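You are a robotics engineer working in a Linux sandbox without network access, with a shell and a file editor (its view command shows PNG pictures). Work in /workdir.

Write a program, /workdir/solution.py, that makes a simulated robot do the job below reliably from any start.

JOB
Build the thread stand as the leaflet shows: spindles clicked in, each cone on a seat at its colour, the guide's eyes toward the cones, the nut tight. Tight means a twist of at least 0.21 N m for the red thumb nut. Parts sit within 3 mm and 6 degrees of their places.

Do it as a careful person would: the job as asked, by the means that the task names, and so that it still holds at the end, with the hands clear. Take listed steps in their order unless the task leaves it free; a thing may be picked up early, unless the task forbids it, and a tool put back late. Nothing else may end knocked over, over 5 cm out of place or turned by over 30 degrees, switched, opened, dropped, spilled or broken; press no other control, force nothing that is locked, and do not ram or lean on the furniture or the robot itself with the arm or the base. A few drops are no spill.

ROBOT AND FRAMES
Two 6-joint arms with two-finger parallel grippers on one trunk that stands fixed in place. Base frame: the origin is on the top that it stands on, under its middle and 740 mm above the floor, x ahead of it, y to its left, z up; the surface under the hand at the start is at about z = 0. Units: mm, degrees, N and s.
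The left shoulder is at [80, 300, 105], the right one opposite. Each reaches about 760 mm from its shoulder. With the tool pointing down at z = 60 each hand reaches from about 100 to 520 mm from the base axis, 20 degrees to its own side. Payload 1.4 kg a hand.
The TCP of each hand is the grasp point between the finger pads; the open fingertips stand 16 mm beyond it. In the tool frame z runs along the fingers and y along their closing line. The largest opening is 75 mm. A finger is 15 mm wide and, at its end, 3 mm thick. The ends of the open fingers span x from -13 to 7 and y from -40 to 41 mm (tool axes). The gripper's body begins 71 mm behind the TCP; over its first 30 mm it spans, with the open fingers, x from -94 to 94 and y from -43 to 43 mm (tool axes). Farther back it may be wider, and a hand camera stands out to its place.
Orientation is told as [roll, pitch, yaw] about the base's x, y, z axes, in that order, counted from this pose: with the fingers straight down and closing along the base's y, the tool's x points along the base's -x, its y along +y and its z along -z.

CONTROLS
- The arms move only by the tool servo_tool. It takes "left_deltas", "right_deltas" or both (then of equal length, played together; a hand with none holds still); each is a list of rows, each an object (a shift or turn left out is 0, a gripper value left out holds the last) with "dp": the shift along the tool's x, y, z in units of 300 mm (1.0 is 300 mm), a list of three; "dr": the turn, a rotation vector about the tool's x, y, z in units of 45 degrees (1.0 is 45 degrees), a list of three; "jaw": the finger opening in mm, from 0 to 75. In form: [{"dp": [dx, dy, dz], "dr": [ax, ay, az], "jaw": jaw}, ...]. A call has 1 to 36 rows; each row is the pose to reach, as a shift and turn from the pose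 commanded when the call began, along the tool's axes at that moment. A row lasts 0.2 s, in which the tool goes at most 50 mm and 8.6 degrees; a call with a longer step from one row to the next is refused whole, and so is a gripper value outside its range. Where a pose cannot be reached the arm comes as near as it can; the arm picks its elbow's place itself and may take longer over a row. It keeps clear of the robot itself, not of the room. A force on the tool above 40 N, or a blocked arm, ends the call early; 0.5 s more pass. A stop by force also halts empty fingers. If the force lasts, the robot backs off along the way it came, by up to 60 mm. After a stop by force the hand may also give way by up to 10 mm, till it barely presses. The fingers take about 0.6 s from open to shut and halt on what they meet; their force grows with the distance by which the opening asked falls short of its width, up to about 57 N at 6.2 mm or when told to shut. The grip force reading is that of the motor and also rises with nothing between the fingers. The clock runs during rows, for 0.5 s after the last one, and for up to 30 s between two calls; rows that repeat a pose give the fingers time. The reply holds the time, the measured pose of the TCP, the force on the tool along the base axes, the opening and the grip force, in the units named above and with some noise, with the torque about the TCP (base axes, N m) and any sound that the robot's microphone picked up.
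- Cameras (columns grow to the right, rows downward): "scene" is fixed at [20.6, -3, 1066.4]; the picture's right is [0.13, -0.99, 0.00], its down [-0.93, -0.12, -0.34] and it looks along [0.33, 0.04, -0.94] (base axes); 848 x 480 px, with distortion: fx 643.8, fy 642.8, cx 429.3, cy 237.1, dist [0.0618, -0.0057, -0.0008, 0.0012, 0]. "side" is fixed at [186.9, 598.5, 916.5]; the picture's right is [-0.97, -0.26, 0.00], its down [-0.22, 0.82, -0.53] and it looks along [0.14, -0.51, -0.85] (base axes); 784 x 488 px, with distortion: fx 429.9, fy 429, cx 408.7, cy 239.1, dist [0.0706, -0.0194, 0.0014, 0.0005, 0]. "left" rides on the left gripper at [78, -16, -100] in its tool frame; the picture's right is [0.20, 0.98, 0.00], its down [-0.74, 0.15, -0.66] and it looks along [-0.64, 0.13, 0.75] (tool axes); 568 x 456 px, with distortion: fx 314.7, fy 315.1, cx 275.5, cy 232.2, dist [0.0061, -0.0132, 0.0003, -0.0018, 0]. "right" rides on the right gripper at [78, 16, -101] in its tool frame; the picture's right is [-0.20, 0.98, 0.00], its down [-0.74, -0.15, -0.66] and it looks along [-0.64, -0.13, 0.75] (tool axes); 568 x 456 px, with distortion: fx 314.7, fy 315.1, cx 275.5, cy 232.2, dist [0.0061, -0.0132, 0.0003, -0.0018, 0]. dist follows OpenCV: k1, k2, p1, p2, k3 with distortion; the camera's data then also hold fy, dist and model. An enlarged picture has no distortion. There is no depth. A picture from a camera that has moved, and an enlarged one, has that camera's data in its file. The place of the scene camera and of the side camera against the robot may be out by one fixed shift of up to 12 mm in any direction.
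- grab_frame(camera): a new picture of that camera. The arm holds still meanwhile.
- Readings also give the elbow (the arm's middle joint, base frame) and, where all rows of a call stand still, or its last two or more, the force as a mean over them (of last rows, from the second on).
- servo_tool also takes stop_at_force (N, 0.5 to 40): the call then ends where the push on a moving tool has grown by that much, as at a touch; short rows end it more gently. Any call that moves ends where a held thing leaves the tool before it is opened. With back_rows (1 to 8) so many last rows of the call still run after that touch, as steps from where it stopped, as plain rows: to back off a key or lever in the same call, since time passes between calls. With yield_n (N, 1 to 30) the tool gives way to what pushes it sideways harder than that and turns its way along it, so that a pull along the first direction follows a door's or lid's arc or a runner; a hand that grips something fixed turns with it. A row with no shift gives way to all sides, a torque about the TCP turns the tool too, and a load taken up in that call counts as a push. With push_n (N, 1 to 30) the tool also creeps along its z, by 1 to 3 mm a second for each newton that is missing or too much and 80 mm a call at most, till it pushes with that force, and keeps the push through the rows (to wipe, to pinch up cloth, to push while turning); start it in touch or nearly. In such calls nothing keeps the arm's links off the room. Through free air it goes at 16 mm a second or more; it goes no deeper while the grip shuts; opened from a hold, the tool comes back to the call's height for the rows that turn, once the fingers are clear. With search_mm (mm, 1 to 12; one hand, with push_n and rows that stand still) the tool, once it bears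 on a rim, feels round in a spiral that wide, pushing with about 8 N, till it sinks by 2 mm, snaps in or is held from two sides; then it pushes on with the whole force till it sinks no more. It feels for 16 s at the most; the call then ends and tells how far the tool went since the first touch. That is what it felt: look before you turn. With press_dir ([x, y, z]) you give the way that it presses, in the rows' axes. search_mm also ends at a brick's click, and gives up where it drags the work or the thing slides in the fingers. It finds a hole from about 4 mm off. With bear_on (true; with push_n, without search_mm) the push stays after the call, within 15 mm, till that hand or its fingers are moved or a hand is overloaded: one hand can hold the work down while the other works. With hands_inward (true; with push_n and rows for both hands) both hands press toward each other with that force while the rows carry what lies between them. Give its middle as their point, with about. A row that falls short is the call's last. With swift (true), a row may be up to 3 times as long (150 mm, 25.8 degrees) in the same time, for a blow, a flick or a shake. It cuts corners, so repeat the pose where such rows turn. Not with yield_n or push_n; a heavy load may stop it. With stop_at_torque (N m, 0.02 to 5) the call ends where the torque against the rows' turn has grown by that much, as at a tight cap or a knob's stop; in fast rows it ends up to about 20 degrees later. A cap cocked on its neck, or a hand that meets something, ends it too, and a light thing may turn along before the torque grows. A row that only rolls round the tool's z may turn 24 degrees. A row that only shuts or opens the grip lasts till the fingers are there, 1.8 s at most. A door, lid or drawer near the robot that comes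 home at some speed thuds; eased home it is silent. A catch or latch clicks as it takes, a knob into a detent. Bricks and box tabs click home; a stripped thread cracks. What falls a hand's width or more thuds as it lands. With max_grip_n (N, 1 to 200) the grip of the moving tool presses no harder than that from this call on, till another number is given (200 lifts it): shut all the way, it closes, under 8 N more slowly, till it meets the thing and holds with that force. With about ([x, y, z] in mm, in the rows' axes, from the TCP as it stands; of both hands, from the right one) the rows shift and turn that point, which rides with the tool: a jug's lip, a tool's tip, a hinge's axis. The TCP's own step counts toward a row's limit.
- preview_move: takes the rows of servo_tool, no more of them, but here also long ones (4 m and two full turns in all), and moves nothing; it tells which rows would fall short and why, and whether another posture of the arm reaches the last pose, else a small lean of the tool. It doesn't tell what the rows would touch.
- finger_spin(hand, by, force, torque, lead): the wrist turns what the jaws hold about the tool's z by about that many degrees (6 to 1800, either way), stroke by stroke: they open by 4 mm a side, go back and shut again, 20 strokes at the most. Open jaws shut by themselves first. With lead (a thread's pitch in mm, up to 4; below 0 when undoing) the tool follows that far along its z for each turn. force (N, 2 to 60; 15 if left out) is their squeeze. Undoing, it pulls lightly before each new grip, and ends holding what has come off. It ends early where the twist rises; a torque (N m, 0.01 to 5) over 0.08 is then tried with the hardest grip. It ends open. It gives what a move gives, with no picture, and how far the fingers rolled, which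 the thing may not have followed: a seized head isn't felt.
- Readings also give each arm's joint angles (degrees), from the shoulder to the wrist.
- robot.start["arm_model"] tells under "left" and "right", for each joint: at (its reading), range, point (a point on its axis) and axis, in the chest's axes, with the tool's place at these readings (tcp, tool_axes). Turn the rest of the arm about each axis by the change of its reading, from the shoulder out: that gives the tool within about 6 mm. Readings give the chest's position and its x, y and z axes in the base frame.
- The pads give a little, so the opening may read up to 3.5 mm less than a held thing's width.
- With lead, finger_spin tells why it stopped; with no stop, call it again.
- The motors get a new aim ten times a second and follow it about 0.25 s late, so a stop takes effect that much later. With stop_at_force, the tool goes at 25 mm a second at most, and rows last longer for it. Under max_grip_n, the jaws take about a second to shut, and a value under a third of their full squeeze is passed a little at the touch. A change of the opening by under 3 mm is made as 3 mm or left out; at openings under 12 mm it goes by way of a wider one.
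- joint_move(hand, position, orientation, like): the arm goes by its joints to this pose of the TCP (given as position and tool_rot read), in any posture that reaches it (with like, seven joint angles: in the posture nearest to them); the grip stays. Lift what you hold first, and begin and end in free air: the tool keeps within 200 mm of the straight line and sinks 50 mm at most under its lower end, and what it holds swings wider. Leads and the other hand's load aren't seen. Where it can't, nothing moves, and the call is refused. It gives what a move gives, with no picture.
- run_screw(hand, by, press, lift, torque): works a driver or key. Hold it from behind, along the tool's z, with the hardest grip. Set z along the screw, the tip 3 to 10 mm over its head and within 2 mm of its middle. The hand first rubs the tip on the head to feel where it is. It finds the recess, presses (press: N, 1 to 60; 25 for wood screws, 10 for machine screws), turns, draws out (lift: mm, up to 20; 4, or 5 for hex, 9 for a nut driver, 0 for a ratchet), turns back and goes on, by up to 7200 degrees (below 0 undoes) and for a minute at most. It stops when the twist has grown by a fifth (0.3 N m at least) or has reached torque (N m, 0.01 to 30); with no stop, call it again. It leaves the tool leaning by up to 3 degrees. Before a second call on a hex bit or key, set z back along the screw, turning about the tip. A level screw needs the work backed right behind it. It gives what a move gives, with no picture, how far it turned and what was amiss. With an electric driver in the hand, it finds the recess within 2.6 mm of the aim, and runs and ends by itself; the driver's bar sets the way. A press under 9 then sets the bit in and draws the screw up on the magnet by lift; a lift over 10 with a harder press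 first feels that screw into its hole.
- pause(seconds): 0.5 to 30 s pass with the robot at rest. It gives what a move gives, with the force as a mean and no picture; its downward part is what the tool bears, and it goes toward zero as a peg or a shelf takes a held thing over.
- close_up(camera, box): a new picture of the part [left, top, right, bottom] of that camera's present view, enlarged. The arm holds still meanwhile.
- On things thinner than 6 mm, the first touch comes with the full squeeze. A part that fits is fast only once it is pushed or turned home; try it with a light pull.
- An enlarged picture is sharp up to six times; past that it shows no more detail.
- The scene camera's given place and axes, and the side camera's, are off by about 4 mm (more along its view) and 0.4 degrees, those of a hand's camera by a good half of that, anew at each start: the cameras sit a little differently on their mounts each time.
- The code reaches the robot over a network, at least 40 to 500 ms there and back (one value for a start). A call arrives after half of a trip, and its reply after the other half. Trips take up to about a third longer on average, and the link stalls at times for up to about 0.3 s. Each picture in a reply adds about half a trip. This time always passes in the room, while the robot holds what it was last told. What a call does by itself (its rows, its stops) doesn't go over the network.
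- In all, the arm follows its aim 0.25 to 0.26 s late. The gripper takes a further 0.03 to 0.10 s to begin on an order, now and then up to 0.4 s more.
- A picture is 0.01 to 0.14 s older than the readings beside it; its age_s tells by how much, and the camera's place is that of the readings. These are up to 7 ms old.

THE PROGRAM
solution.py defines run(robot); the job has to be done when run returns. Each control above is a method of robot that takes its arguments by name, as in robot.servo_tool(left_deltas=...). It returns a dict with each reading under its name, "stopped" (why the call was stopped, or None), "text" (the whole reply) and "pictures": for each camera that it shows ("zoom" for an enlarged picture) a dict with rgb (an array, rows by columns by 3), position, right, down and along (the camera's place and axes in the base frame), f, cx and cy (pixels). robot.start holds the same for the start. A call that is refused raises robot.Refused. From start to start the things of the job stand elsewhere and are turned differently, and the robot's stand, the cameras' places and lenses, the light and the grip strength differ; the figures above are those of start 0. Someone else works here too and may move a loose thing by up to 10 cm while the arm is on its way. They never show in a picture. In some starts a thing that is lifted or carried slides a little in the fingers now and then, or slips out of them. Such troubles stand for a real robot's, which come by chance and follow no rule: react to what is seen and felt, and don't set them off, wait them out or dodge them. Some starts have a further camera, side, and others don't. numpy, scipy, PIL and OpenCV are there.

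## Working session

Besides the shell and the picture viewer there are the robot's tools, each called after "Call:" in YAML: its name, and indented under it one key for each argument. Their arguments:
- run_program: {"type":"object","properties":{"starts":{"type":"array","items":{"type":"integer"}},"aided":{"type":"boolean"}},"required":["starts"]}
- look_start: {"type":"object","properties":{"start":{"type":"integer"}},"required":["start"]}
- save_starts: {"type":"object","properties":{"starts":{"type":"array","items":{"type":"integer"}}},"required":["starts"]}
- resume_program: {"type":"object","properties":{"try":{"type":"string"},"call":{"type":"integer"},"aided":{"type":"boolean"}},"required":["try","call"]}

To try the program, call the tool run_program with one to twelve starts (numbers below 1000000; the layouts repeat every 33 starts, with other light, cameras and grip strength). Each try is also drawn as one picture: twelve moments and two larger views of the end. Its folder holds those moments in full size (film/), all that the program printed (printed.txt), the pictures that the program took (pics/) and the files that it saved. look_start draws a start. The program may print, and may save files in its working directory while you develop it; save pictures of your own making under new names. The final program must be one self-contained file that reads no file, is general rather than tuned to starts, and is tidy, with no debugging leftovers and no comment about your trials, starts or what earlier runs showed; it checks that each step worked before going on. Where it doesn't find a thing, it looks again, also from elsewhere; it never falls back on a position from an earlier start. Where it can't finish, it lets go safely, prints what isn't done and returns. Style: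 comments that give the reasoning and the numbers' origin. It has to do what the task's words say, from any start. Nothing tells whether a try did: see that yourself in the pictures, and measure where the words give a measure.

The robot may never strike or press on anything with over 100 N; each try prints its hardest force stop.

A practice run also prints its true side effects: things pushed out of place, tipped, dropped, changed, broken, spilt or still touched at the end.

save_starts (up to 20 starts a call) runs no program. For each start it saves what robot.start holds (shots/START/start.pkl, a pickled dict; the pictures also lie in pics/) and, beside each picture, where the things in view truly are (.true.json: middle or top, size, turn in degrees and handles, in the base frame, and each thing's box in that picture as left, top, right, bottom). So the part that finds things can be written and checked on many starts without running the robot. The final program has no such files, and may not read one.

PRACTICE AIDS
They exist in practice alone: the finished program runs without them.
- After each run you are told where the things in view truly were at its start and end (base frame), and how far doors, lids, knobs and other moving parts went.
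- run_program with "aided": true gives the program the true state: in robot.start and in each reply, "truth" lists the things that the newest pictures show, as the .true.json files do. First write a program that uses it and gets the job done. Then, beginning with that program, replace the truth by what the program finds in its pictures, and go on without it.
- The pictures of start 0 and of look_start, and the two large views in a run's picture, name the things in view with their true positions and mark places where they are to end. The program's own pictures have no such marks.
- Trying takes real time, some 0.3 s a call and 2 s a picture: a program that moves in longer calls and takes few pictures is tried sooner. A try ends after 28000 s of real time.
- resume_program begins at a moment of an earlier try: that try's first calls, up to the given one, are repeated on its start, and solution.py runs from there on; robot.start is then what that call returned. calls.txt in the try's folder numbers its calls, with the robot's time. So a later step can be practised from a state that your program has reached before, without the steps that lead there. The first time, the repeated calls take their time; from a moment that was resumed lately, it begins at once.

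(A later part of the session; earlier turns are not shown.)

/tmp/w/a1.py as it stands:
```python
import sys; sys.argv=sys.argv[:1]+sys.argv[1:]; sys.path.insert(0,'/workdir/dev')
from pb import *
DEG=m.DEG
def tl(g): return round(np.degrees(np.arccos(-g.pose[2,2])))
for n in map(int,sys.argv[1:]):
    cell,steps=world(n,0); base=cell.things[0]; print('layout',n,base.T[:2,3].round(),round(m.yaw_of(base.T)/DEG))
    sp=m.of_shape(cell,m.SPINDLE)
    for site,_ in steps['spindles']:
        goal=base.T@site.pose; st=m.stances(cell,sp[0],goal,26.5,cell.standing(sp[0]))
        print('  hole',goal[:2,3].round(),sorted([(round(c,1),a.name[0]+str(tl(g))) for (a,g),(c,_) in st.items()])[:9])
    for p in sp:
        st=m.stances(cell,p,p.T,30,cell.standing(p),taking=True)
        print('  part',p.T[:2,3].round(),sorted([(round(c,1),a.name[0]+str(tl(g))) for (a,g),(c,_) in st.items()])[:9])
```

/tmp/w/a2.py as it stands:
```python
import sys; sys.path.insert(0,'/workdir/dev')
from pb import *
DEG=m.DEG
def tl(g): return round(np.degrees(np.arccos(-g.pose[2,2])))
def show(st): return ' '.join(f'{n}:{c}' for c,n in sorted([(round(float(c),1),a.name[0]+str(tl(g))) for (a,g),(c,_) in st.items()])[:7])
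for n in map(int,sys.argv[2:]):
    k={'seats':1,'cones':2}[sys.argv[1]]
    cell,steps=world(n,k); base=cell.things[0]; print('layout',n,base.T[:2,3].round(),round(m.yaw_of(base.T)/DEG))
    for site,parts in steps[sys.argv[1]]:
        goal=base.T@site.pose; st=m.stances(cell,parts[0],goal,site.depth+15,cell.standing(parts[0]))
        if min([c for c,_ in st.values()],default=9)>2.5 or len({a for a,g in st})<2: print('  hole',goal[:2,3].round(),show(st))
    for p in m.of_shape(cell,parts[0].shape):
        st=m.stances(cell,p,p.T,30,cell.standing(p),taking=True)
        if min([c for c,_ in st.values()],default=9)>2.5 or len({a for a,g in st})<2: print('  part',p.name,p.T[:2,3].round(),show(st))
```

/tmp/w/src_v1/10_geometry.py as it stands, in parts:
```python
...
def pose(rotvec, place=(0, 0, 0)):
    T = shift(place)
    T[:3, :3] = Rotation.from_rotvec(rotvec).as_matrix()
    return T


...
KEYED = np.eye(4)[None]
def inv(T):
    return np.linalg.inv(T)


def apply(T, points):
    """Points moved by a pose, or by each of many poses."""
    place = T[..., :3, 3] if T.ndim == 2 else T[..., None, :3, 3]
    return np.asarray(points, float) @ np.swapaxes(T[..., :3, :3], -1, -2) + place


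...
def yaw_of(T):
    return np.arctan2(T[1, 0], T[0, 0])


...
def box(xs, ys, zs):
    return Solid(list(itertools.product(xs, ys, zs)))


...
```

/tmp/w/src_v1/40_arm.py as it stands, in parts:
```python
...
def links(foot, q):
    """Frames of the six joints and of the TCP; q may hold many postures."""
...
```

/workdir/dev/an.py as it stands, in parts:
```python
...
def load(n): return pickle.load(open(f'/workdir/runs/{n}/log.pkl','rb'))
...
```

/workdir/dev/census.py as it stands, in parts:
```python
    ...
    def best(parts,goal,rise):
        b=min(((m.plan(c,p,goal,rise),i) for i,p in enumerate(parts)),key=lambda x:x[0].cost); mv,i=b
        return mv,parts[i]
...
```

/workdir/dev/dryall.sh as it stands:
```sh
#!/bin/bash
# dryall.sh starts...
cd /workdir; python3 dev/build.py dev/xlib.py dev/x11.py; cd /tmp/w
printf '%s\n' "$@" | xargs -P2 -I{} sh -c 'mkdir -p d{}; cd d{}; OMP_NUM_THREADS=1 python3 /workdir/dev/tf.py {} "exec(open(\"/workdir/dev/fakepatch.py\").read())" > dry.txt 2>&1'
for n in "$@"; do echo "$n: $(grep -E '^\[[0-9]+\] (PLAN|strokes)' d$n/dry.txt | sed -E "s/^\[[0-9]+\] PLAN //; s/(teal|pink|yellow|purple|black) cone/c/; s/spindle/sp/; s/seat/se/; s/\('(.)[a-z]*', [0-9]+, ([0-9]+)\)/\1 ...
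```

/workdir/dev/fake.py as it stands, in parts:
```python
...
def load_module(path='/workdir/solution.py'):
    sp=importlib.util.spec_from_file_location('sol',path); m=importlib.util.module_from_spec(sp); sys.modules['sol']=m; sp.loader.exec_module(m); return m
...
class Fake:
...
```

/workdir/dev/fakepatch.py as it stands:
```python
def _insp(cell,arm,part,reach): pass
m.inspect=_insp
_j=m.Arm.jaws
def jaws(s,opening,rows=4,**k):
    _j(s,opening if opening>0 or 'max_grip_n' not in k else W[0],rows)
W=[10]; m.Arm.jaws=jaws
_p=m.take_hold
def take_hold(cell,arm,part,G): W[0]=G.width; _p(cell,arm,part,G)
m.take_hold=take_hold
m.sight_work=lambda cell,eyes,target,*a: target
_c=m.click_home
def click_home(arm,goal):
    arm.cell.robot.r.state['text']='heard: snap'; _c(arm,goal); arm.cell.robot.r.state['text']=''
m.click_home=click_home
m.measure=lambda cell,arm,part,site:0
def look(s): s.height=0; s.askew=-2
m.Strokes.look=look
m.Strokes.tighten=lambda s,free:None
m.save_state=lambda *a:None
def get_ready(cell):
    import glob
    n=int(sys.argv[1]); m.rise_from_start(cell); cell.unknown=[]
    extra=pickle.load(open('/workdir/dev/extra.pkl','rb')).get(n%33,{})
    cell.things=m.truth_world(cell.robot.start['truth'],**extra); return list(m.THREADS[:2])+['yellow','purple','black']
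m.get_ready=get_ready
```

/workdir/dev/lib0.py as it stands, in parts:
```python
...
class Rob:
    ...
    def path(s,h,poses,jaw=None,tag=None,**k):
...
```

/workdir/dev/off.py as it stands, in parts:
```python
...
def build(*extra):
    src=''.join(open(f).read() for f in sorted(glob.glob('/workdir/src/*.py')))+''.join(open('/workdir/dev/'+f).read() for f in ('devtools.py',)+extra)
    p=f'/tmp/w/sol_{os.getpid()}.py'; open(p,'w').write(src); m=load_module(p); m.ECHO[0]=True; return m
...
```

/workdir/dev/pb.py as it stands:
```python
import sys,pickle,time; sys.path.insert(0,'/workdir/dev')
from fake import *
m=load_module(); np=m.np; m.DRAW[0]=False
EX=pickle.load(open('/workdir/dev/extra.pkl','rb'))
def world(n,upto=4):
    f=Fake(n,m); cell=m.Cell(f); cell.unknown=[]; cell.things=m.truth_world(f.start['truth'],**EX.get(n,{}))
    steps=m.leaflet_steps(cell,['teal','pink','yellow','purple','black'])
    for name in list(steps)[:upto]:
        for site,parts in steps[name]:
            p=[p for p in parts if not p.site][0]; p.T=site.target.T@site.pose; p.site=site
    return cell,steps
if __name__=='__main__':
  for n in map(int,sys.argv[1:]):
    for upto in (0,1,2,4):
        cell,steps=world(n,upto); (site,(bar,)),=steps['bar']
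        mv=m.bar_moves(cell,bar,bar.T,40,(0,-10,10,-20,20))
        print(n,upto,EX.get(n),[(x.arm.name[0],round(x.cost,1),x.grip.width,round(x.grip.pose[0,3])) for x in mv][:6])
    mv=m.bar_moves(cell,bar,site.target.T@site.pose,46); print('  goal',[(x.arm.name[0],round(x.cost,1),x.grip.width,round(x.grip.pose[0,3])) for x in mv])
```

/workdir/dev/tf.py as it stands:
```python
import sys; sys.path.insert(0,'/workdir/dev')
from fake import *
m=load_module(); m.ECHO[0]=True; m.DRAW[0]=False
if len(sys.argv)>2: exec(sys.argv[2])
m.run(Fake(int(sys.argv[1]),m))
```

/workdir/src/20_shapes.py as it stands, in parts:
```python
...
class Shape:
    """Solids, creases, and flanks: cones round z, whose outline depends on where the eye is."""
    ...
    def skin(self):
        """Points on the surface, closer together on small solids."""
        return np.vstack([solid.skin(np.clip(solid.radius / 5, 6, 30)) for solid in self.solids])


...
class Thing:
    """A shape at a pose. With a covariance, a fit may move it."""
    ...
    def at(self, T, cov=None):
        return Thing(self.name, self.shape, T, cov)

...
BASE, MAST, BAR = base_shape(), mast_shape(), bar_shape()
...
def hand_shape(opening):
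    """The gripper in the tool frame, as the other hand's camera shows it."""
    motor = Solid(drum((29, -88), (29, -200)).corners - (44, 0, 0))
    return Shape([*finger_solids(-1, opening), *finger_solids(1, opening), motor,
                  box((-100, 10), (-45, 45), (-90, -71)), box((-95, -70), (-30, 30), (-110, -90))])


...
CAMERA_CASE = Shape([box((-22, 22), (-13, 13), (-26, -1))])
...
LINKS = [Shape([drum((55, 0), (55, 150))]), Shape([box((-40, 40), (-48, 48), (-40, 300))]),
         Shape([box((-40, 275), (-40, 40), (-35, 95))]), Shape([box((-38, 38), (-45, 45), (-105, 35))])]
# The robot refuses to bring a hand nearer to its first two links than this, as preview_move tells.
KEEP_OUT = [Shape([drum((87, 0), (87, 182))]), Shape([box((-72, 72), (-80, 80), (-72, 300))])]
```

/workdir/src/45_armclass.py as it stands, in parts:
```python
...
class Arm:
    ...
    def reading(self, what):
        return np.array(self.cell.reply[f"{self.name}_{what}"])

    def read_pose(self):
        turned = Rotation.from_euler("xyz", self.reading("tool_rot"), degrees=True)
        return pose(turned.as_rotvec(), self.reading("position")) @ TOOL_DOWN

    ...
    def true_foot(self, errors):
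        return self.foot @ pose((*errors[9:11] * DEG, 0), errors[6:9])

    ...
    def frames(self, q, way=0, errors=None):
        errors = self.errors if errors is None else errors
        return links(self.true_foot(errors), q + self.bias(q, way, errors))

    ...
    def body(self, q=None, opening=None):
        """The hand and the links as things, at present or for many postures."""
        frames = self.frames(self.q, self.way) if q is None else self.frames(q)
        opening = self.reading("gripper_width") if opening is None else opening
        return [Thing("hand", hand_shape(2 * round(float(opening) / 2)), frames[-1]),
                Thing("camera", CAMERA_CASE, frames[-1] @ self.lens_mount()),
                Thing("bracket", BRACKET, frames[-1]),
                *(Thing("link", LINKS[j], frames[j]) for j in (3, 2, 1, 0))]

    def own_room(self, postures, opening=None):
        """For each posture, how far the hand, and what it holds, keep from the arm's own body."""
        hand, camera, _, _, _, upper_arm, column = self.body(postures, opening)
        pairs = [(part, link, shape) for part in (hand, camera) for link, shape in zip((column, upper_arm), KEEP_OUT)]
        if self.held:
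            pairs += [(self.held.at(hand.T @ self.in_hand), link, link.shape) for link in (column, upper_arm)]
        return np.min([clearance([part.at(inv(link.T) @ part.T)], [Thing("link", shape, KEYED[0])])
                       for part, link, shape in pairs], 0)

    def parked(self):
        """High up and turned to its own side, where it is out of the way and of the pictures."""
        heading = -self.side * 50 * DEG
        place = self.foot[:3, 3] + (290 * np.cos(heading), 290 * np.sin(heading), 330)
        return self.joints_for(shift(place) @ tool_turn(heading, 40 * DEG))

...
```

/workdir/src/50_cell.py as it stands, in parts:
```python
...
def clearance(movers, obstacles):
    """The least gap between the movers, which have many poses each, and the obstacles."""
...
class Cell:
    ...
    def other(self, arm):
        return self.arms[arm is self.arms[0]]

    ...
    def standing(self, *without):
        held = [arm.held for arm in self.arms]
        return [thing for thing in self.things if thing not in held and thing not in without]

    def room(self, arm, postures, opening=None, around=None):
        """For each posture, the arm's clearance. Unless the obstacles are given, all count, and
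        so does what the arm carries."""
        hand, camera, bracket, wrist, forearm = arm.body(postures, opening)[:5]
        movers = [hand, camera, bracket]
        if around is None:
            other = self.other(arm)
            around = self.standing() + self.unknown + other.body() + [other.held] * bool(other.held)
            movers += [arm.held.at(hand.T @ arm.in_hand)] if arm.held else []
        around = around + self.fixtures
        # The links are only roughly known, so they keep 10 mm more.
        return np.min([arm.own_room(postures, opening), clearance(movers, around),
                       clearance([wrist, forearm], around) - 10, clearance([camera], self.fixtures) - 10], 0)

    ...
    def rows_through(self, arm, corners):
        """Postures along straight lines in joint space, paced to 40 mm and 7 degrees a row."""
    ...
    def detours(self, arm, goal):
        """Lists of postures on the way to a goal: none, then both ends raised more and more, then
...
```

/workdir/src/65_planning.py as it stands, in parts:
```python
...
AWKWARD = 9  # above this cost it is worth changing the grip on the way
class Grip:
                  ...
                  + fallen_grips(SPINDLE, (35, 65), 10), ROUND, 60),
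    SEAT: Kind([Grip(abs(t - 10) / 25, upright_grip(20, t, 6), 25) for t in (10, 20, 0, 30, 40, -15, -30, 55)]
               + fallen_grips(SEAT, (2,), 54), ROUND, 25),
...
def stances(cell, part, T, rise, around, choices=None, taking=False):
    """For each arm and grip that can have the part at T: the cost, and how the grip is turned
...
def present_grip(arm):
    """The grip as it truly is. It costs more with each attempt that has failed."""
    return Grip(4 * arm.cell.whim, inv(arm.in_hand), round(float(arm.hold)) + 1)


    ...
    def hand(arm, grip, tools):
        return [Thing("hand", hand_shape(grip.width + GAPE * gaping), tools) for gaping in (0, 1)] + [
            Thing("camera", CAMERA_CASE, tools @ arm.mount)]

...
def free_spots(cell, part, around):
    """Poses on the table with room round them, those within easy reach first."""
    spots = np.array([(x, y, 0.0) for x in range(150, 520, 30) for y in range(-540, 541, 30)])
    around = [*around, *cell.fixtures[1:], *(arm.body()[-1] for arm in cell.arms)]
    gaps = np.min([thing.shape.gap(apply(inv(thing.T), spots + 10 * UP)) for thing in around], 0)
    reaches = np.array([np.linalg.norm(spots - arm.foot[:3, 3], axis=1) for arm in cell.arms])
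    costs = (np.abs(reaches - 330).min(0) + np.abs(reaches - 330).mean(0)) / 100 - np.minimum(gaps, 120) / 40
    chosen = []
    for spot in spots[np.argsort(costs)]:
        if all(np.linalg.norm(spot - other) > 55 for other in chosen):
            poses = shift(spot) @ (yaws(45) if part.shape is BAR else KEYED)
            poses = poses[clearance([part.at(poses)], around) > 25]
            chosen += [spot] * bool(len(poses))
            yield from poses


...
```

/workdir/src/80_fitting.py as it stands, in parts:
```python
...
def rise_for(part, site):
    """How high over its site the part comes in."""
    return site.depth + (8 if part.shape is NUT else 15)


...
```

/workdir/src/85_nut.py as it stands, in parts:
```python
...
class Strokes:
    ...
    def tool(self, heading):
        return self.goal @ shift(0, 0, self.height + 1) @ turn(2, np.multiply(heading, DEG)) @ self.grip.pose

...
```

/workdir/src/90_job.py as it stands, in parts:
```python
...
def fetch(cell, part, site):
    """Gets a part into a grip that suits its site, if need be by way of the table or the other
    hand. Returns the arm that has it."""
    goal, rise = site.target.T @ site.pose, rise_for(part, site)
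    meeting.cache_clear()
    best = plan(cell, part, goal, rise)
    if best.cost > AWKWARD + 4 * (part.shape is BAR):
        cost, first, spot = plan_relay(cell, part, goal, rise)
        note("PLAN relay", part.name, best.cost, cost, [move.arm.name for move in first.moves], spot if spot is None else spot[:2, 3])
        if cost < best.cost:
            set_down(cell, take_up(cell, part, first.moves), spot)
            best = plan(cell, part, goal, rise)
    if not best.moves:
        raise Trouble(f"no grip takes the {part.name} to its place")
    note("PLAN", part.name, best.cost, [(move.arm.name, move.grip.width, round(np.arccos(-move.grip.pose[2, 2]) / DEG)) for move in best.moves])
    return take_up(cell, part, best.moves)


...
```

View /workdir/dev/m1.png

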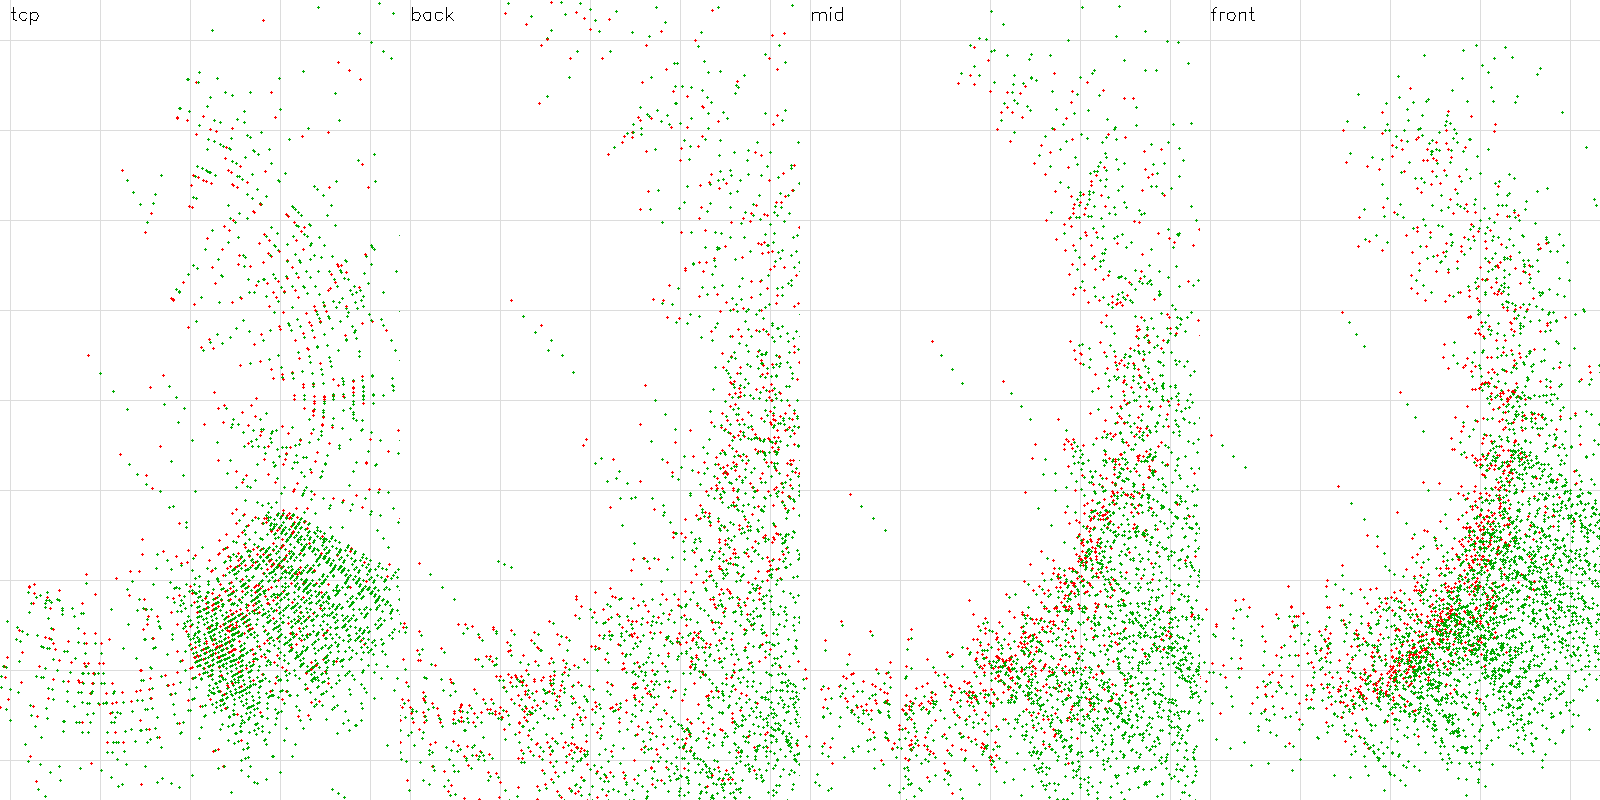

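```bash
cd /workdir; cat > dev/sc8.py <<'E'
import sys,pickle,re; sys.path.insert(0,'/workdir/dev')
from fake import *
from scipy.optimize import least_squares
m=load_module(); np=m.np; np.set_printoptions(suppress=True,linewidth=170)
Q,side,jaw,y,n=pickle.load(open('/tmp/w/sc7.pkl','rb'))
F=m.links(np.eye(4),Q); tool=F[-1]
keep=(np.hypot(tool[:,0,3],tool[:,1,3])>50); Q,side,jaw,y,tool=Q[keep],side[keep],jaw[keep],y[keep],tool[keep]
def sbox(p,lo,hi):
    d=np.maximum(lo-p,p-hi); return np.linalg.norm(np.maximum(d,0),axis=-1)+np.minimum(d.max(-1),0)
S0=np.array([[85,16,-112,45],[-80,0,-80,65],[-10,0,-85,65],[0,0,0,40],[-44,0,-130,65],[-44,0,-190,65],[-44,30,-85,55],[-44,-30,-85,55],[-20,0,-40,50],[-70,0,-50,45]],float); K=len(S0)
def g(x,det=False):
    S=x[:4*K].reshape(K,4); b=x[4*K:]; out=[]
    for s in S:
        p=tool[:,:3,3]+tool[:,:3,0]*s[0]+tool[:,:3,1]*(s[1]*side)[:,None]+tool[:,:3,2]*s[2]
        out.append(sbox(p,np.array([-40,-b[1],-50]),b[:3])-s[3])
        out.append(np.hypot(np.hypot(p[:,0],p[:,1]),np.maximum(p[:,2]-b[3],0))-s[3]-b[4])
    return np.array(out) if det else np.min(out,0)
x0=np.r_[S0.ravel(),36,100,60,110,45]
f=lambda x:np.r_[np.maximum(y*g(x)+0.5,0),0.05*(x-x0)]
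r=least_squares(f,x0,loss='soft_l1',f_scale=2,max_nfev=150); x=r.x; print(x[:4*K].reshape(K,4).round(),x[4*K:].round())
G=g(x); print('bad pct',np.percentile(G[y>0],[1,5,25,50,75,95,99,100]).round(1),'good',np.percentile(G[y<0],[0,.2,1,5,10]).round(1)); print(np.bincount(g(x,1).argmin(0)[y>0],minlength=2*K).reshape(K,2).T)
for i in np.argsort(-y*G)[:14]:
    T=tool[i]; print(y[i],round(G[i],1),g(x,1)[:,i].argmin(),T[:3,3].round(),'z',T[:3,2].round(2),'x',T[:3,0].round(2),jaw[i],side[i],np.degrees(Q[i]).round())
E
time python3 dev/sc8.py
```

```text
[[  92.   19. -102.   -3.]
 [ -73.   47.  -60.    3.]
 [ -61.  -52.  -57.   -0.]
 [   2.   40.  -10.   -2.]
 [ -27.    6. -176.   -6.]
 [ -57.  -30. -207.    4.]
 [  -6.   55.  -64.   -3.]
 [  -3.  -58.  -61.   -6.]
 [  -2.  -33.  -12.   -1.]
 [ -53.   -7.  -26.    8.]] [ 50. 116.  80. 114.  75.]
bad pct [-22.7 -11.9  -4.   -0.7   1.8   8.3  14.1 118.8] good [-52.  -25.7 -13.   -2.9   0.2]
[[ 38  17  90 142   0   4  66  82 148  34]
 [201  47  57  74   2   4 137 137  68   2]]
1 118.8 6 [ 76. 238.  14.] z [ 0.15 -0.57 -0.8 ] x [ 0.21 -0.78  0.59] 57.0 1 [ 84.  41.  92.  82.  12. -17.]
-1 -52.0 5 [ 88. -66. -18.] z [-0.12 -0.97 -0.21] x [ 0.46 -0.24  0.86] 75.0 -1 [ 50.  58. 144.  55.  32. -37.]
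-1 -43.1 1 [ 83. -68. -18.] z [ 0.23 -0.97  0.07] x [-0.95 -0.21  0.23] 75.0 -1 [ 50.  70. 138.  69.  53.  82.]
-1 -42.9 5 [ 93. -58. -23.] z [-0.13 -0.96 -0.24] x [ 0.42 -0.27  0.86] 75.0 -1 [ 50.  56. 142.  55.  31. -36.]
-1 -42.4 1 [ 80. -74. -13.] z [ 0.25 -0.96  0.1 ] x [-0.94 -0.22  0.24] 75.0 -1 [ 50.  72. 139.  69.  54.  84.]
-1 -41.0 1 [ 86. -60. -23.] z [ 0.21 -0.98  0.05] x [-0.95 -0.2   0.22] 75.0 -1 [ 50.  69. 136.  70.  52.  81.]
1 34.1 15 [133.   2.  94.] z [ 0.23  0.77 -0.6 ] x [-0.68  0.57  0.47] 75.0 1 [-50.   2. 135.  80. -42. -12.]
-1 -33.8 16 [ 26. -47.  -2.] z [-0.58  0.78 -0.22] x [-0.47 -0.1   0.88] 75.0 1 [-50.  55. 125.  77.  -3. -25.]
-1 -32.1 5 [ 97. -49. -28.] z [-0.13 -0.95 -0.28] x [ 0.38 -0.31  0.87] 75.0 -1 [ 50.  55. 140.  56.  31. -35.]
-1 -30.3 6 [ -21. -116.   35.] z [-0.97  0.19 -0.12] x [-0.01  0.5   0.87] 75.0 1 [-50.  51. 127.  83.  39.  24.]
-1 -27.3 16 [ 40. -34. -12.] z [-0.63  0.7  -0.33] x [0.07 0.48 0.88] 75.0 1 [-50.  51. 127.  72.   2.  21.]
-1 -27.0 6 [ -28. -111.   39.] z [-0.98  0.18 -0.07] x [0.02 0.47 0.88] 75.0 1 [-50.  53. 129.  83.  40.  24.]
-1 -26.5 16 [33. 51. 23.] z [-0.46 -0.68 -0.57] x [-0.71 -0.11  0.7 ] 75.0 -1 [ 50.  27. 133.  75.   5.  28.]
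-1 -26.2 5 [119. -81.  -0.] z [ 0.14 -0.99  0.08] x [0.75 0.15 0.64] 75.0 -1 [ 50.  73. 144.  60.  47. -45.]
real	0m41.058s
user	0m47.307s
sys	0m0.225s
```

```bash
cd /workdir; cat > dev/sc9.py <<'E'
import sys,pickle,re,itertools; sys.path.insert(0,'/workdir/dev')
from fake import *
from scipy.optimize import least_squares
m=load_module(); np=m.np; np.set_printoptions(suppress=True,linewidth=170)
Q,side,jaw,y,n=pickle.load(open('/tmp/w/sc7.pkl','rb'))
tool=m.links(np.eye(4),Q)[-1]
low=m.apply(tool,m.hand_shape(75).corners)[...,2].min(1)
keep=(low>-3); idx=np.arange(len(y)); keep&=(y>0)|(idx<2*n)|(idx>len(y)-2300)|(idx%5==0)
Q,side,jaw,y,tool=Q[keep],side[keep],jaw[keep],y[keep],tool[keep]; F=m.links(np.eye(4),Q); print(len(y),(y>0).sum())
cell=m.Cell(Fake(0,m)); mounts=np.array([cell.arms[int(s>0)].mount for s in side])
def pts(shape,T,step): 
    P=np.vstack([s.skin(step) for s in shape.solids]); return m.apply(T,P).astype(np.float32)
H=m.hand_shape(75); parts=dict(hand=pts(H,tool,16),cam=pts(m.CAMERA_CASE,tool@mounts,14),br=pts(m.BRACKET,tool,20))
P=np.concatenate(list(parts.values()),1); lab=np.concatenate([[k]*v.shape[1] for k,v in parts.items()]); loc=np.concatenate([np.vstack([s.skin(16) for s in H.solids]),np.zeros((P.shape[1]-parts['hand'].shape[1],3))])
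def sbox(p,lo,hi):
    d=np.maximum(lo-p,p-hi); return np.linalg.norm(np.maximum(d,0),axis=-1)+np.minimum(d.max(-1),0)
L=[P,np.einsum('nij,nkj->nki',m.inv(F[0])[:,:3,:3],P),m.apply(m.inv(F[1]),P)]
def boxes(x): return [(np.array([-36,-x[1],-50]),x[:3]),(np.array([-40,-x[4],-50]),x[3:6]),(np.array([-40,-x[7],x[8]]),np.array([x[6],x[7],x[9]])),(np.array([-40,-x[11],x[12]]),np.array([x[10],x[11],290]))]
x0=np.array([36,100,20,36,40,65,55,45,60,140,35,45,-35,15,0,0.])
FR=[0,0,1,2]
def select(x):
    global S,SL
    S=[];SL=[]
    for (lo,hi),f in zip(boxes(x),FR):
        d=sbox(L[f],lo,hi)+x[14]*(lab=='cam')+x[15]*(lab=='br'); i=np.argsort(d,1)[:,:25]; S.append(np.take_along_axis(L[f],i[...,None],1)); SL.append(i)
def g(x,det=False):
    o=np.array([sbox(s,lo,hi)+x[14]*(lab[i]=='cam')+x[15]*(lab[i]=='br') for (lo,hi),s,i in zip(boxes(x),S,SL)])-x[13]
    return o if det else o.min((0,2))
x=x0.copy()
for it in range(3):
    select(x); x=least_squares(lambda x:np.r_[np.maximum(y*g(x)+0.5,0),0.1*(x-x0)],x,loss='soft_l1',f_scale=2,max_nfev=40,diff_step=1e-2).x
print(x.round())
G=g(x); print('bad pct',np.percentile(G[y>0],[1,5,25,50,75,95,99,100]).round(1),'good',np.percentile(G[y<0],[0,.2,1,5,10]).round(1))
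D=g(x,1); wb=D.min(2).argmin(0); wp=np.array([SL[b][i,D[b,i].argmin()] for i,b in enumerate(wb)])
import collections
print(collections.Counter(zip(wb[y>0].tolist(),lab[wp[y>0]].tolist())))
for i in np.argsort(-y*G)[:24]:
    T=tool[i]; print(y[i],round(G[i],1),wb[i],lab[wp[i]],loc[wp[i]].round(),P[i,wp[i]].round(),L[1][i,wp[i]].round(),np.degrees(Q[i]).round())
E
time python3 dev/sc9.py
```

```text
3876 1234
[ 42. 111.  62.  40. 108.  75.  60.  37.  70. 147.  46.  30. -31. -10.   2.   6.]
bad pct [-12.   -7.4  -3.4  -1.5   0.9   5.2   9.7  16.9] good [-17.5 -11.9  -6.6  -3.   -1.1]
Counter({(2, 'hand'): 292, (1, 'hand'): 289, (3, 'hand'): 230, (3, 'cam'): 153, (0, 'hand'): 149, (2, 'cam'): 51, (0, 'cam'): 28, (1, 'cam'): 21, (2, 'br'): 11, (3, 'br'): 10})
-1 -17.5 0 cam [0. 0. 0.] [12. 57. 18.] [48. 34. 18.] [ 43. -43. 166.  49.  56.  80.]
-1 -17.4 0 hand [-100.  -72.  -72.] [ 14. -70.  18.] [72.  7. 18.] [-84. -11. 156.  45. -41.  76.]
1 16.9 1 hand [ 8. 40. -5.] [-47.  83.  76.] [ 93. -21.  76.] [132.  -7. 131.  73.  10. -31.]
-1 -14.8 0 hand [-100.  -72.  -72.] [ 17. -51.  32.] [ 49. -22.  32.] [-47. -24. 159.  52. -27.  76.]
-1 -14.6 0 hand [-85. -72. -72.] [ 13. -87.  25.] [88. -0. 25.] [-81.  -7. 153.  45. -33.  71.]
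1 12.9 0 hand [ -7. -38.  15.] [45. 77. 52.] [78. 43. 52.] [ 31.  11. 129.  80. -20.  23.]
-1 -12.1 0 cam [0. 0. 0.] [-10. -87.  -9.] [88.  1. -9.] [-97. -29. 162.  34. -58. -76.]
-1 -12.0 0 hand [-100.   72.  -72.] [20. 71. 17.] [70. 24. 17.] [ 56. -11. 156.  51.  31. -62.]
1 11.9 1 hand [  8. -40.  -5.] [  18. -110.   76.] [111.  -1.  76.] [-80.  -1. 126.  75.  -7.  19.]
1 11.5 3 hand [ 10.  68. -50.] [ 53. -45. 117.] [ 67. -20. 117.] [-23.  -8. 136.  73.  18. -40.]
-1 -11.5 1 hand [-100.  -72.  -72.] [-15. -87.  19.] [87. 14. 19.] [-109.  -14.  157.   33.  -33.   98.]
1 11.2 1 hand [  8. -40.  -5.] [  16. -109.   76.] [110.  10.  76.] [-87.  -3. 127.  74.  -9.  25.]
1 10.6 1 hand [ 8. 40. -5.] [ 40. -94.  76.] [100. -19.  76.] [-56.  -6. 130.  73.  10. -30.]
1 10.3 3 hand [ 10. -68. -50.] [57. 39. 80.] [69.  4. 80.] [ 31.  -4. 141.  64. -15.  34.]
1 10.2 1 hand [  8. -40.  -5.] [ -13. -107.   75.] [106.  16.  75.] [-106.   -8.  130.   72.   -8.   31.]
1 10.1 0 hand [-7. 38. 15.] [ 26. 112.  50.] [102.  51.  50.] [ 50.   3. 128.  84.   0.  33.]
1 10.0 2 cam [0. 0. 0.] [58.  4. 95.] [58.  0. 95.] [  3. -61. 157.  28.   6.   4.]
1 9.9 3 cam [0. 0. 0.] [ 53.  20. 188.] [ 49. -28. 188.] [ 50.  -6. 131.  76.   4. -11.]
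1 9.9 1 hand [  8. -40.  -5.] [33. 89. 75.] [90. 32. 75.] [ 50. -10. 133.  73.  -5.  54.]
1 9.8 1 hand [ 10. -38. -50.] [-40. -73.  64.] [83. -0. 64.] [-118.  -22.  148.   55.   -1.   33.]
-1 -9.5 3 cam [0. 0. 0.] [ 28.  11. 209.] [ 29.  -9. 209.] [ 38.  -9. 134.  76.   7. -17.]
1 9.5 0 hand [  8. -40.  -5.] [  -0. -111.   39.] [108. -25.  39.] [-77.  13. 128.  71.  -4.   6.]
-1 -9.3 1 hand [-100.  -72.  -72.] [ 21. -82.  47.] [85. -6. 47.] [-71. -18. 152.  42. -20. 101.]
-1 -9.0 0 cam [0. 0. 0.] [ 21. -53.  22.] [ 45. -35.  22.] [-31. -66. 172.  28. -28. -24.]
real	0m29.140s
user	0m30.049s
sys	0m0.803s
```

```bash
cd /workdir; python3 - <<'E'
p='src/20_shapes.py'; s=open(p).read()
a=s.index("# The robot refuses to bring")
s=s[:a]+'''# The robot keeps a hand out of these boxes round the arm's upper link, its column and its foot, as
# preview_move tells.
KEEP_OUT = [Shape([box((-41, 41), (-27, 27), (-35, 290))]), Shape([box((-55, 55), (-34, 34), (0, 142))]),
            Shape([box((-36, 36), (-104, 104), (0, 70))])]
'''
open(p,'w').write(s)
p='src/45_armclass.py'; s=open(p).read()
s=s.replace('''                *(Thing("link", LINKS[j], frames[j]) for j in (3, 2, 1, 0))]
''','''                *(Thing("link", LINKS[j], frames[j]) for j in (3, 2, 1, 0)),
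                Thing("foot", KEEP_OUT[-1], self.true_foot(self.errors))]
''')
a=s.index("        hand, camera, _, _, _, upper_arm, column"); b=s.index("        return np.min([clearance([part.at(inv(link.T)")
s=s[:a]+'''        hand, camera, _, _, _, *inner = self.body(postures, opening)
        pairs = [(part, link, shape) for part in (hand, camera) for link, shape in zip(inner, KEEP_OUT)]
        if self.held:
            pairs += [(self.held.at(hand.T @ self.in_hand), link, link.shape) for link in inner]
'''+s[b:]
open(p,'w').write(s)
p='src/65_planning.py'; s=open(p).read()
s=s.replace("*(arm.body()[-1] for arm in cell.arms)]","*(link for arm in cell.arms for link in arm.body()[-2:])]")
open(p,'w').write(s)
E
python3 dev/build.py dev/xlib.py dev/x11.py
cat > /tmp/w/a4.py <<'E'
import sys; sys.path.insert(0,'/workdir/dev')
from pb import *
Q,side,jaw,y,n=pickle.load(open('/tmp/w/sc7.pkl','rb')); cell,_=world(0,0)
low=m.apply(m.links(np.eye(4),Q)[-1],m.hand_shape(75).corners)[...,2].min(1)
G=np.zeros(len(y))
for arm in cell.arms:
    arm.errors=arm.errors*0; k=np.flatnonzero(side==arm.side)
    for i in range(0,len(k),300): G[k[i:i+300]]=arm.own_room(Q[k[i:i+300]],75)
print('bad',np.percentile(G[(y>0)&(low>-3)],[5,25,50,75,90,95,99,100]).round(1))
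print(cell.arms[1].own_room(np.radians([[45,-48,161,9,1,2]]),10))
E
python3 /tmp/w/a4.py; python3 /tmp/w/a2.py seats 6 10 12 17 21 24 30 | grep -E "layout|part seat \[ *(1[0-9][0-9]|49)\. -[34]"; python3 /tmp/w/a2.py cones 27;  python3 /tmp/w/a1.py 8 | sed 's/np.float64//g' | sed -n 6p
```

```text
bad [-15.4 -10.6  -8.3  -6.2  -4.   -2.3   1.1   4.8]
[6.83]
layout 6 [348. -80.] -95
  part seat [ 189. -339.] r0:0.3 r15:0.6 r10:0.8 r30:1.0 r20:3.9 r30:5.5
layout 10 [246. 100.] 4
  part seat [ 141. -366.] r30:3.4 r15:3.8
layout 12 [ 317. -219.] -90
  part seat [  49. -434.] r30:1.0 r15:2.5
layout 17 [ 362. -212.] -90
  part seat [ 151. -400.] r0:0.4 r15:0.7 r30:1.0 r10:3.1 r20:4.0
layout 21 [218. -24.] -53
  part seat [ 166. -386.] r0:0.3 r10:0.4 r15:0.6 r30:0.9 r20:3.3 r30:4.7
layout 24 [ 283. -204.] -85
  part seat [ 141. -389.] r15:1.5 r30:1.9
layout 30 [258.  32.] -15
  part seat [ 155. -349.] r30:1.0 r15:1.2
layout 27 [344.  21.] -87
  part teal cone [136. 397.] l0:1.0 l15:1.7 l15:2.9 l25:3.6 l30:6.3
  part pink cone [445. 313.] l25:0.0 l15:0.2 l35:0.2 l45:0.4 l0:1.3 l15:1.8 l55:2.7
  part purple cone [364. 372.] l25:0.0 l15:0.2 l35:0.2 l45:0.3 l0:0.4 l55:0.5 l15:1.3
  hole [ 166. -199.] [((0.1), 'r10'), ((0.3), 'l20'), ((0.5), 'r0'), ((0.7), 'l30'), ((1.0), 'l40'), ((1.3), 'l50'), ((1.7), 'l60'), ((1.8), 'r20'), ((2.8), 'l50')]
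```

```bash
cd /workdir; python3 - <<'E'
p='src/45_armclass.py'; s=open(p).read()
a=s.index("    def own_room("); b=s.index("    def parked(")
s=s[:a]+'''    def own_room(self, postures, opening):
        """For each posture, how far the hand and its load keep from the arm's own body, both truly
        and by the readings, which the robot goes by. The hand's shape is 4 mm on the safe side."""
        gaps = []
        for frames, foot in ((self.frames(postures), self.true_foot(self.errors)), (links(self.foot, postures), self.foot)):
            parts = [(hand_shape(2 * round(opening / 2)), KEYED[0]), (CAMERA_CASE, self.mount)]
            parts += [(self.held.shape, self.in_hand)] if self.held else []
            for link, shape in zip((frames[1], frames[0], foot), KEEP_OUT):
                gaps.append(clearance([Thing("part", part, inv(link) @ frames[-1] @ T) for part, T in parts],
                                      [Thing("link", shape, KEYED[0])]))
        return np.min(gaps, 0) + 4

'''+s[b:]
s=s.replace("hand_shape(2 * round(float(opening) / 2))","hand_shape(2 * round(opening / 2))")
s=s.replace('''        opening = self.reading("gripper_width") if opening is None else opening
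        return [Thing("hand"''','''        opening = self.gape() if opening is None else opening
        return [Thing("hand"''')
s=s.replace('''    def read_pose(self):''','''    def gape(self):
        return float(self.reading("gripper_width"))

    def read_pose(self):''')
open(p,'w').write(s)
import glob,re
for p in glob.glob('src/*.py'):
    s=open(p).read(); t=re.sub(r'(?<!float\()\b(arm|self)\.reading\("gripper_width"\)',r'\1.gape()',s)
    if t!=s: open(p,'w').write(t)
p='src/50_cell.py'; s=open(p).read()
s=s.replace('''        hand, camera, bracket, wrist, forearm = arm.body(postures, opening)[:5]
''','''        opening = arm.gape() if opening is None else opening
        hand, camera, bracket, wrist, forearm = arm.body(postures, opening)[:5]
''')
open(p,'w').write(s)
p='src/65_planning.py'; s=open(p).read()
s=s.replace("(10, 20, 0, 30, 40, -15, -30, 55)","(10, 20, 0, 30, 40, -15, -30, 55, -42)").replace("round(float(arm.hold))","round(arm.hold)")
open(p,'w').write(s)
E
grep -n "gripper_width" src/*; dev/dryall.sh 7 16 8 10 27 24 | sed -E 's/\|(sp|se|c) [0-2]\.[0-9] [lr][0-9]+//g; s/undone \[\] fitted 18/OK/'
```

```text
src/45_armclass.py:27:        return float(self.reading("gripper_width"))
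7: stage nut inf 2.3 240. -30.|sp 5.0 r50|mast 0.9 r30|bar 12.3 l35, r90|nut 2.1 r32|strokes r 307.5 397.5| OK calls 550 clock 937 real 69 cpu 68 
16: sp 0.4 r10|sp 5.2 r50|se 3.7 r40|relay c inf 0.1 'left' 300. 180.|mast 0.9 r30|bar 9.1 l10, r90|nut 3.1 r26|strokes r 40.0 130.0| OK calls 534 clock 926 real 86 cpu 85 
8: sp 0.8 r10|sp 6.1 r50|mast 2.1 r40|bar 11.9 l25, r170, l90|nut 3.3 r26|strokes r 307.5 397.5| OK calls 537 clock 925 real 63 cpu 62 
10: sp 0.8 r20|sp 5.8 r60|relay se 14.4 4.2 'right' 240. -90.|mast 0.7 r30|bar 3.5 l25|nut 2.1 l26|strokes l 285.0 375.0| OK calls 523 clock 890 real 98 cpu 97 
27: stage nut inf 2.0 150. -60.|sp 5.1 r50|mast 1.0 r30|relay bar 14.0 5.8 'left' 360. 420.|bar 3.0 l41|nut 1.7 l32|strokes l 330.0 420.0| OK calls 535 clock 924 real 87 cpu 86 
24: sp 0.8 r10|sp 5.4 r50|se 5.0 r0|mast 1.6 r40|relay bar inf inf  None|relay bar 16.4 inf  None|bar 16.4 r41, l90|nut 4.0 r26|nut 4.3 r26|strokes r 255.0 345.0| Trouble with the bar: no grip takes the bar to its place Trouble with the nut: no free way for the left arm OK calls 529 clock 918 real 91 cpu 90 
```

```bash
cd /workdir; cat > /tmp/w/a5.py <<'E'
import sys; sys.path.insert(0,'/workdir/dev')
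from pb import *
DEG=m.DEG
def nm(a,g): 
    z=g.pose[:3,2]; return f"{a.name[0]}[x{g.pose[0,3]:.0f} d{np.round(z,1).tolist()} w{g.width}{' lean' if not np.allclose(g.roll,np.eye(4)) else ''}]".replace('0.0','0').replace(', ',',')
def show(st,n=4): return '\n      '.join(' '.join(f'{t}:{c}' for c,t in sorted([(round(float(c),1),nm(a,g)) for (a,g),(c,_) in st.items() if a.name==h])[:n])+f' n={sum(a.name==h for a,g in st)}' for h in ('left','right'))
for n in map(int,sys.argv[1:]):
    cell,steps=world(n,4); base=cell.things[0]; (site,(bar,)),=steps['bar']; goal=site.target.T@site.pose
    print('layout',n,'bar',bar.T[:3,3].round(),round(m.yaw_of(bar.T)/DEG),'goal',goal[:3,3].round(),round(m.yaw_of(goal)/DEG))
    print('  pick',show(m.stances(cell,bar,bar.T,30,cell.standing(bar),taking=True)))
    print('  goal',show(m.stances(cell,bar,goal,m.rise_for(bar,site),cell.standing(bar))))
E
python3 /tmp/w/a5.py 24 8 31 7; grep -A12 -m1 "TROUBLE no free" /tmp/w/d24/dry.txt | cut -c1-150
```

```text
layout 24 bar [498.  59.  14.] 94 goal [ 323. -201.  172.] -85
  pick l[x-16 d[-0.4,0,-0.9] w20]:1.0 l[x24 d[-0.4,0,-0.9] w20]:1.1 l[x-18 d[-0.2,0,-1.0] w20 lean]:1.4 l[x-15 d[-0.6,0,-0.8] w20]:1.5 n=29
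      r[x-26 d[0.7,0,-0.8] w20]:1.8 r[x-24 d[0.4,0,-0.9] w20 lean]:1.9 r[x14 d[0.7,0,-0.8] w20]:2.0 r[x15 d[0.6,0,-0.8] w20 lean]:2.2 n=14
  goal l[x-40 d[0.7,0.8,-0] w12]:5.6 l[x28 d[0.7,0.8,-0] w12]:5.6 l[x29 d[0.6,0.8,-0] w12]:5.9 l[x-114 d[0.7,0.8,-0] w12]:6.1 n=11
      r[x-106 d[-0.2,1.0,-0] w12]:5.3 r[x-110 d[0.2,1.0,-0] w12]:7.6 n=2
layout 8 bar [395. 324.   0.] -179 goal [ 308. -266.  172.] 178
  pick l[x-18 d[-0.2,0,-1.0] w20]:0.5 l[x22 d[-0.2,0,-1.0] w20]:0.5 l[x-16 d[-0.4,0,-0.9] w20]:0.7 l[x24 d[-0.4,0,-0.9] w20]:0.7 n=43
       n=0
  goal l[x36 d[-0.2,1.0,-0] w12]:3.3 l[x-32 d[-0.2,1.0,-0] w12]:3.4 l[x110 d[-0.2,1.0,-0] w12]:3.4 l[x106 d[0.2,1.0,-0] w12]:3.9 n=33
      r[x-16 d[-0.4,0,-0.9] w20]:0.9 r[x24 d[-0.4,0,-0.9] w20]:0.9 r[x-14 d[-0.7,0,-0.8] w20]:1.0 r[x-15 d[-0.6,0,-0.8] w20]:1.0 n=31
layout 31 bar [455. 296.   0.] 95 goal [ 314. -201.  172.] 171
  pick l[x-18 d[-0.2,0,-1.0] w20]:1.1 l[x22 d[-0.2,0,-1.0] w20]:1.2 l[x18 d[0.2,0,-1.0] w20]:1.3 l[x-22 d[0.2,0,-1.0] w20]:1.4 n=59
       n=0
  goal l[x110 d[-0.2,1.0,-0] w12]:3.9 l[x36 d[-0.2,1.0,-0] w12]:3.9 l[x-32 d[-0.2,1.0,-0] w12]:4.1 l[x-29 d[-0.6,0.8,0] w12]:4.4 n=28
      r[x-16 d[-0.4,0,-0.9] w20]:1.1 r[x-14 d[-0.7,0,-0.8] w20]:1.4 r[x-15 d[-0.6,0,-0.8] w20]:1.4 r[x24 d[-0.4,0,-0.9] w20]:1.5 n=36
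layout 7 bar [505. -34.   0.] 90 goal [ 410. -150.  172.] -90
  pick l[x-15 d[-0.6,0,-0.8] w20]:1.6 l[x25 d[-0.6,0,-0.8] w20]:1.7 l[x-14 d[-0.7,0,-0.8] w20]:2.0 l[x-16 d[-0.4,0,-0.9] w20 lean]:2.1 n=17
      r[x18 d[0.2,0,-1.0] w20 lean]:1.8 r[x18 d[0.2,0,-1.0] w20 lean]:2.8 r[x-24 d[0.4,0,-0.9] w20]:3.3 r[x-22 d[0.2,0,-1.0] w20 lean]:4.3 n=5
  goal l[x-40 d[0.7,0.8,-0] w12]:4.7 l[x28 d[0.7,0.8,-0] w12]:4.8 l[x-39 d[0.6,0.8,-0] w12]:4.9 l[x29 d[0.6,0.8,-0] w12]:5.0 n=22
      r[x-32 d[-0.2,1.0,-0] w12]:3.9 r[x36 d[-0.2,1.0,-0] w12]:3.9 r[x32 d[0.2,1.0,-0] w12]:4.7 r[x-106 d[-0.2,1.0,-0] w12]:4.8 n=24
[485] TROUBLE no free way for the left arm n fit_part
    install(cell, fetch(cell, part, site), site)
                  ~~~~~^^^^^^^^^^^^^^^^^^
  File "/workdir/solution.py", line 2304, in fetch
    return take_up(cell, part, best.moves)
  File "/workdir/solution.py", line 1821, in take_up
    cell.park(cell.other(moves[0].arm))
    ~~~~~~~~~^^^^^^^^^^^^^^^^^^^^^^^^^^
  File "/workdir/solution.py", line 1044, in park
    self.travel(arm, arm.parked())
    ~~~~~~~~~~~^^^^^^^^^^^^^^^^^^^
  File "/workdir/solution.py", line 1039, in travel
    raise Trouble(f"no free way for the {arm.name} arm")
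```

```bash
cd /workdir; python3 - <<'E'
p='src/90_job.py'; s=open(p).read()
s=s.replace("if best.cost > AWKWARD + 4 * (part.shape is BAR):","if best.cost > AWKWARD:").replace("        if cost < best.cost:\n","        if cost + 2 < best.cost:\n")
open(p,'w').write(s)
E
cat >> dev/fakepatch.py <<'E'
_t=m.Cell.travel
def travel(cell,arm,goal,opening=None):
    try: _t(cell,arm,goal,opening)
    except m.Trouble as e:
        if 'no free way' in str(e):
            np=m.np; print('NOWAY',arm.name,(arm.q/m.DEG).round(),(goal/m.DEG).round(),'held',arm.held and arm.held.name,'other',(cell.other(arm).q/m.DEG).round())
            for d in list(m.itertools.islice(cell.detours(arm,goal),6)):
                rows=cell.rows_through(arm,[arm.q,*d,goal]); print('NOWAY  ',cell.room(arm,np.vstack([arm.q,rows]),opening).round().astype(int).tolist())
        raise
m.Cell.travel=travel
E
dev/dryall.sh 24 8 | sed -E 's/\|(sp|se|c) [0-2]\.[0-9] [lr][0-9]+//g; s/undone \[\] fitted 18/OK/'; grep NOWAY /tmp/w/d24/dry.txt
```

```text
24: sp 0.8 r10|sp 5.4 r50|se 5.0 r0|mast 1.6 r40|relay bar inf inf  None|relay bar 16.4 inf  None|bar 16.4 r41, l90|nut 4.0 r26|nut 4.3 r26|strokes r 255.0 345.0| Trouble with the bar: no grip takes the bar to its place Trouble with the nut: no free way for the left arm OK calls 529 clock 918 real 90 cpu 88 
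8: sp 0.8 r10|sp 6.1 r50|mast 2.1 r40|relay bar 11.9 inf  None|bar 11.9 l25, r170, l90|nut 3.3 r26|strokes r 307.5 397.5| OK calls 537 clock 925 real 63 cpu 63 
NOWAY left [-87.  48.  80. -37. -57.  86.] [50. -7. 66. 80. -0. -0.] held None other [ -8. -29.  94.  72. -38. -90.]
NOWAY   [-14, -13, -11, 0, 2, -6, -5, -8, -9, -2, -8, 2, 16, 35, 35, 35, 35, 35, 35, 35, 35, 35, 35, 35, 35, 35, 35, 35, 35, 35, 35, 35, 35, 35, 35]
NOWAY   [-14, -14, -13, -6, -3, -5, -6, 1, -3, -9, 7, 17, 30, 35, 35, 35, 35, 35, 35, 35, 35, 35, 35, 35, 35, 35, 35, 35, 35, 35, 35, 35, 35, 35, 35, 35, 35]
NOWAY   [-14, -14, -14, -10, 3, 1, -3, 2, -8, -1, 12, 24, 35, 35, 35, 35, 35, 35, 35, 35, 35, 35, 35, 35, 35, 35, 35, 35, 35, 35, 35, 35, 35, 35, 35, 35, 35]
NOWAY   [-14, -15, -17, -16, -13, 6, -6, -10, -5, 2, 23, 35, 35, 35, 35, 35, 35, 35, 35, 35, 35, 35, 35, 35, 35, 35, 35, 35, 35, 35, 35, 35, 35, 35, 35, 35, 35, 35]
NOWAY   [-14, -16, -20, -21, -19, -14, -14, -14, -15, -13, -6, 5, 21, 35, 35, 35, 35, 35, 35, 35, 35, 35, 35, 35, 35, 35, 35, 35, 35, 35, 35, 35, 35, 35, 35, 35, 35, 35, 35]
NOWAY   [-14, -16, -20, -23, -21, -16, -17, -30, -20, -10, -10, -11, 0, 25, 35, 35, 35, 35, 35, 35, 35, 35, 35, 35, 35, 35, 35, 35, 35, 35, 35, 35, 35, 35, 35, 35, 35, 35, 35, 35, 35, 35]
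```

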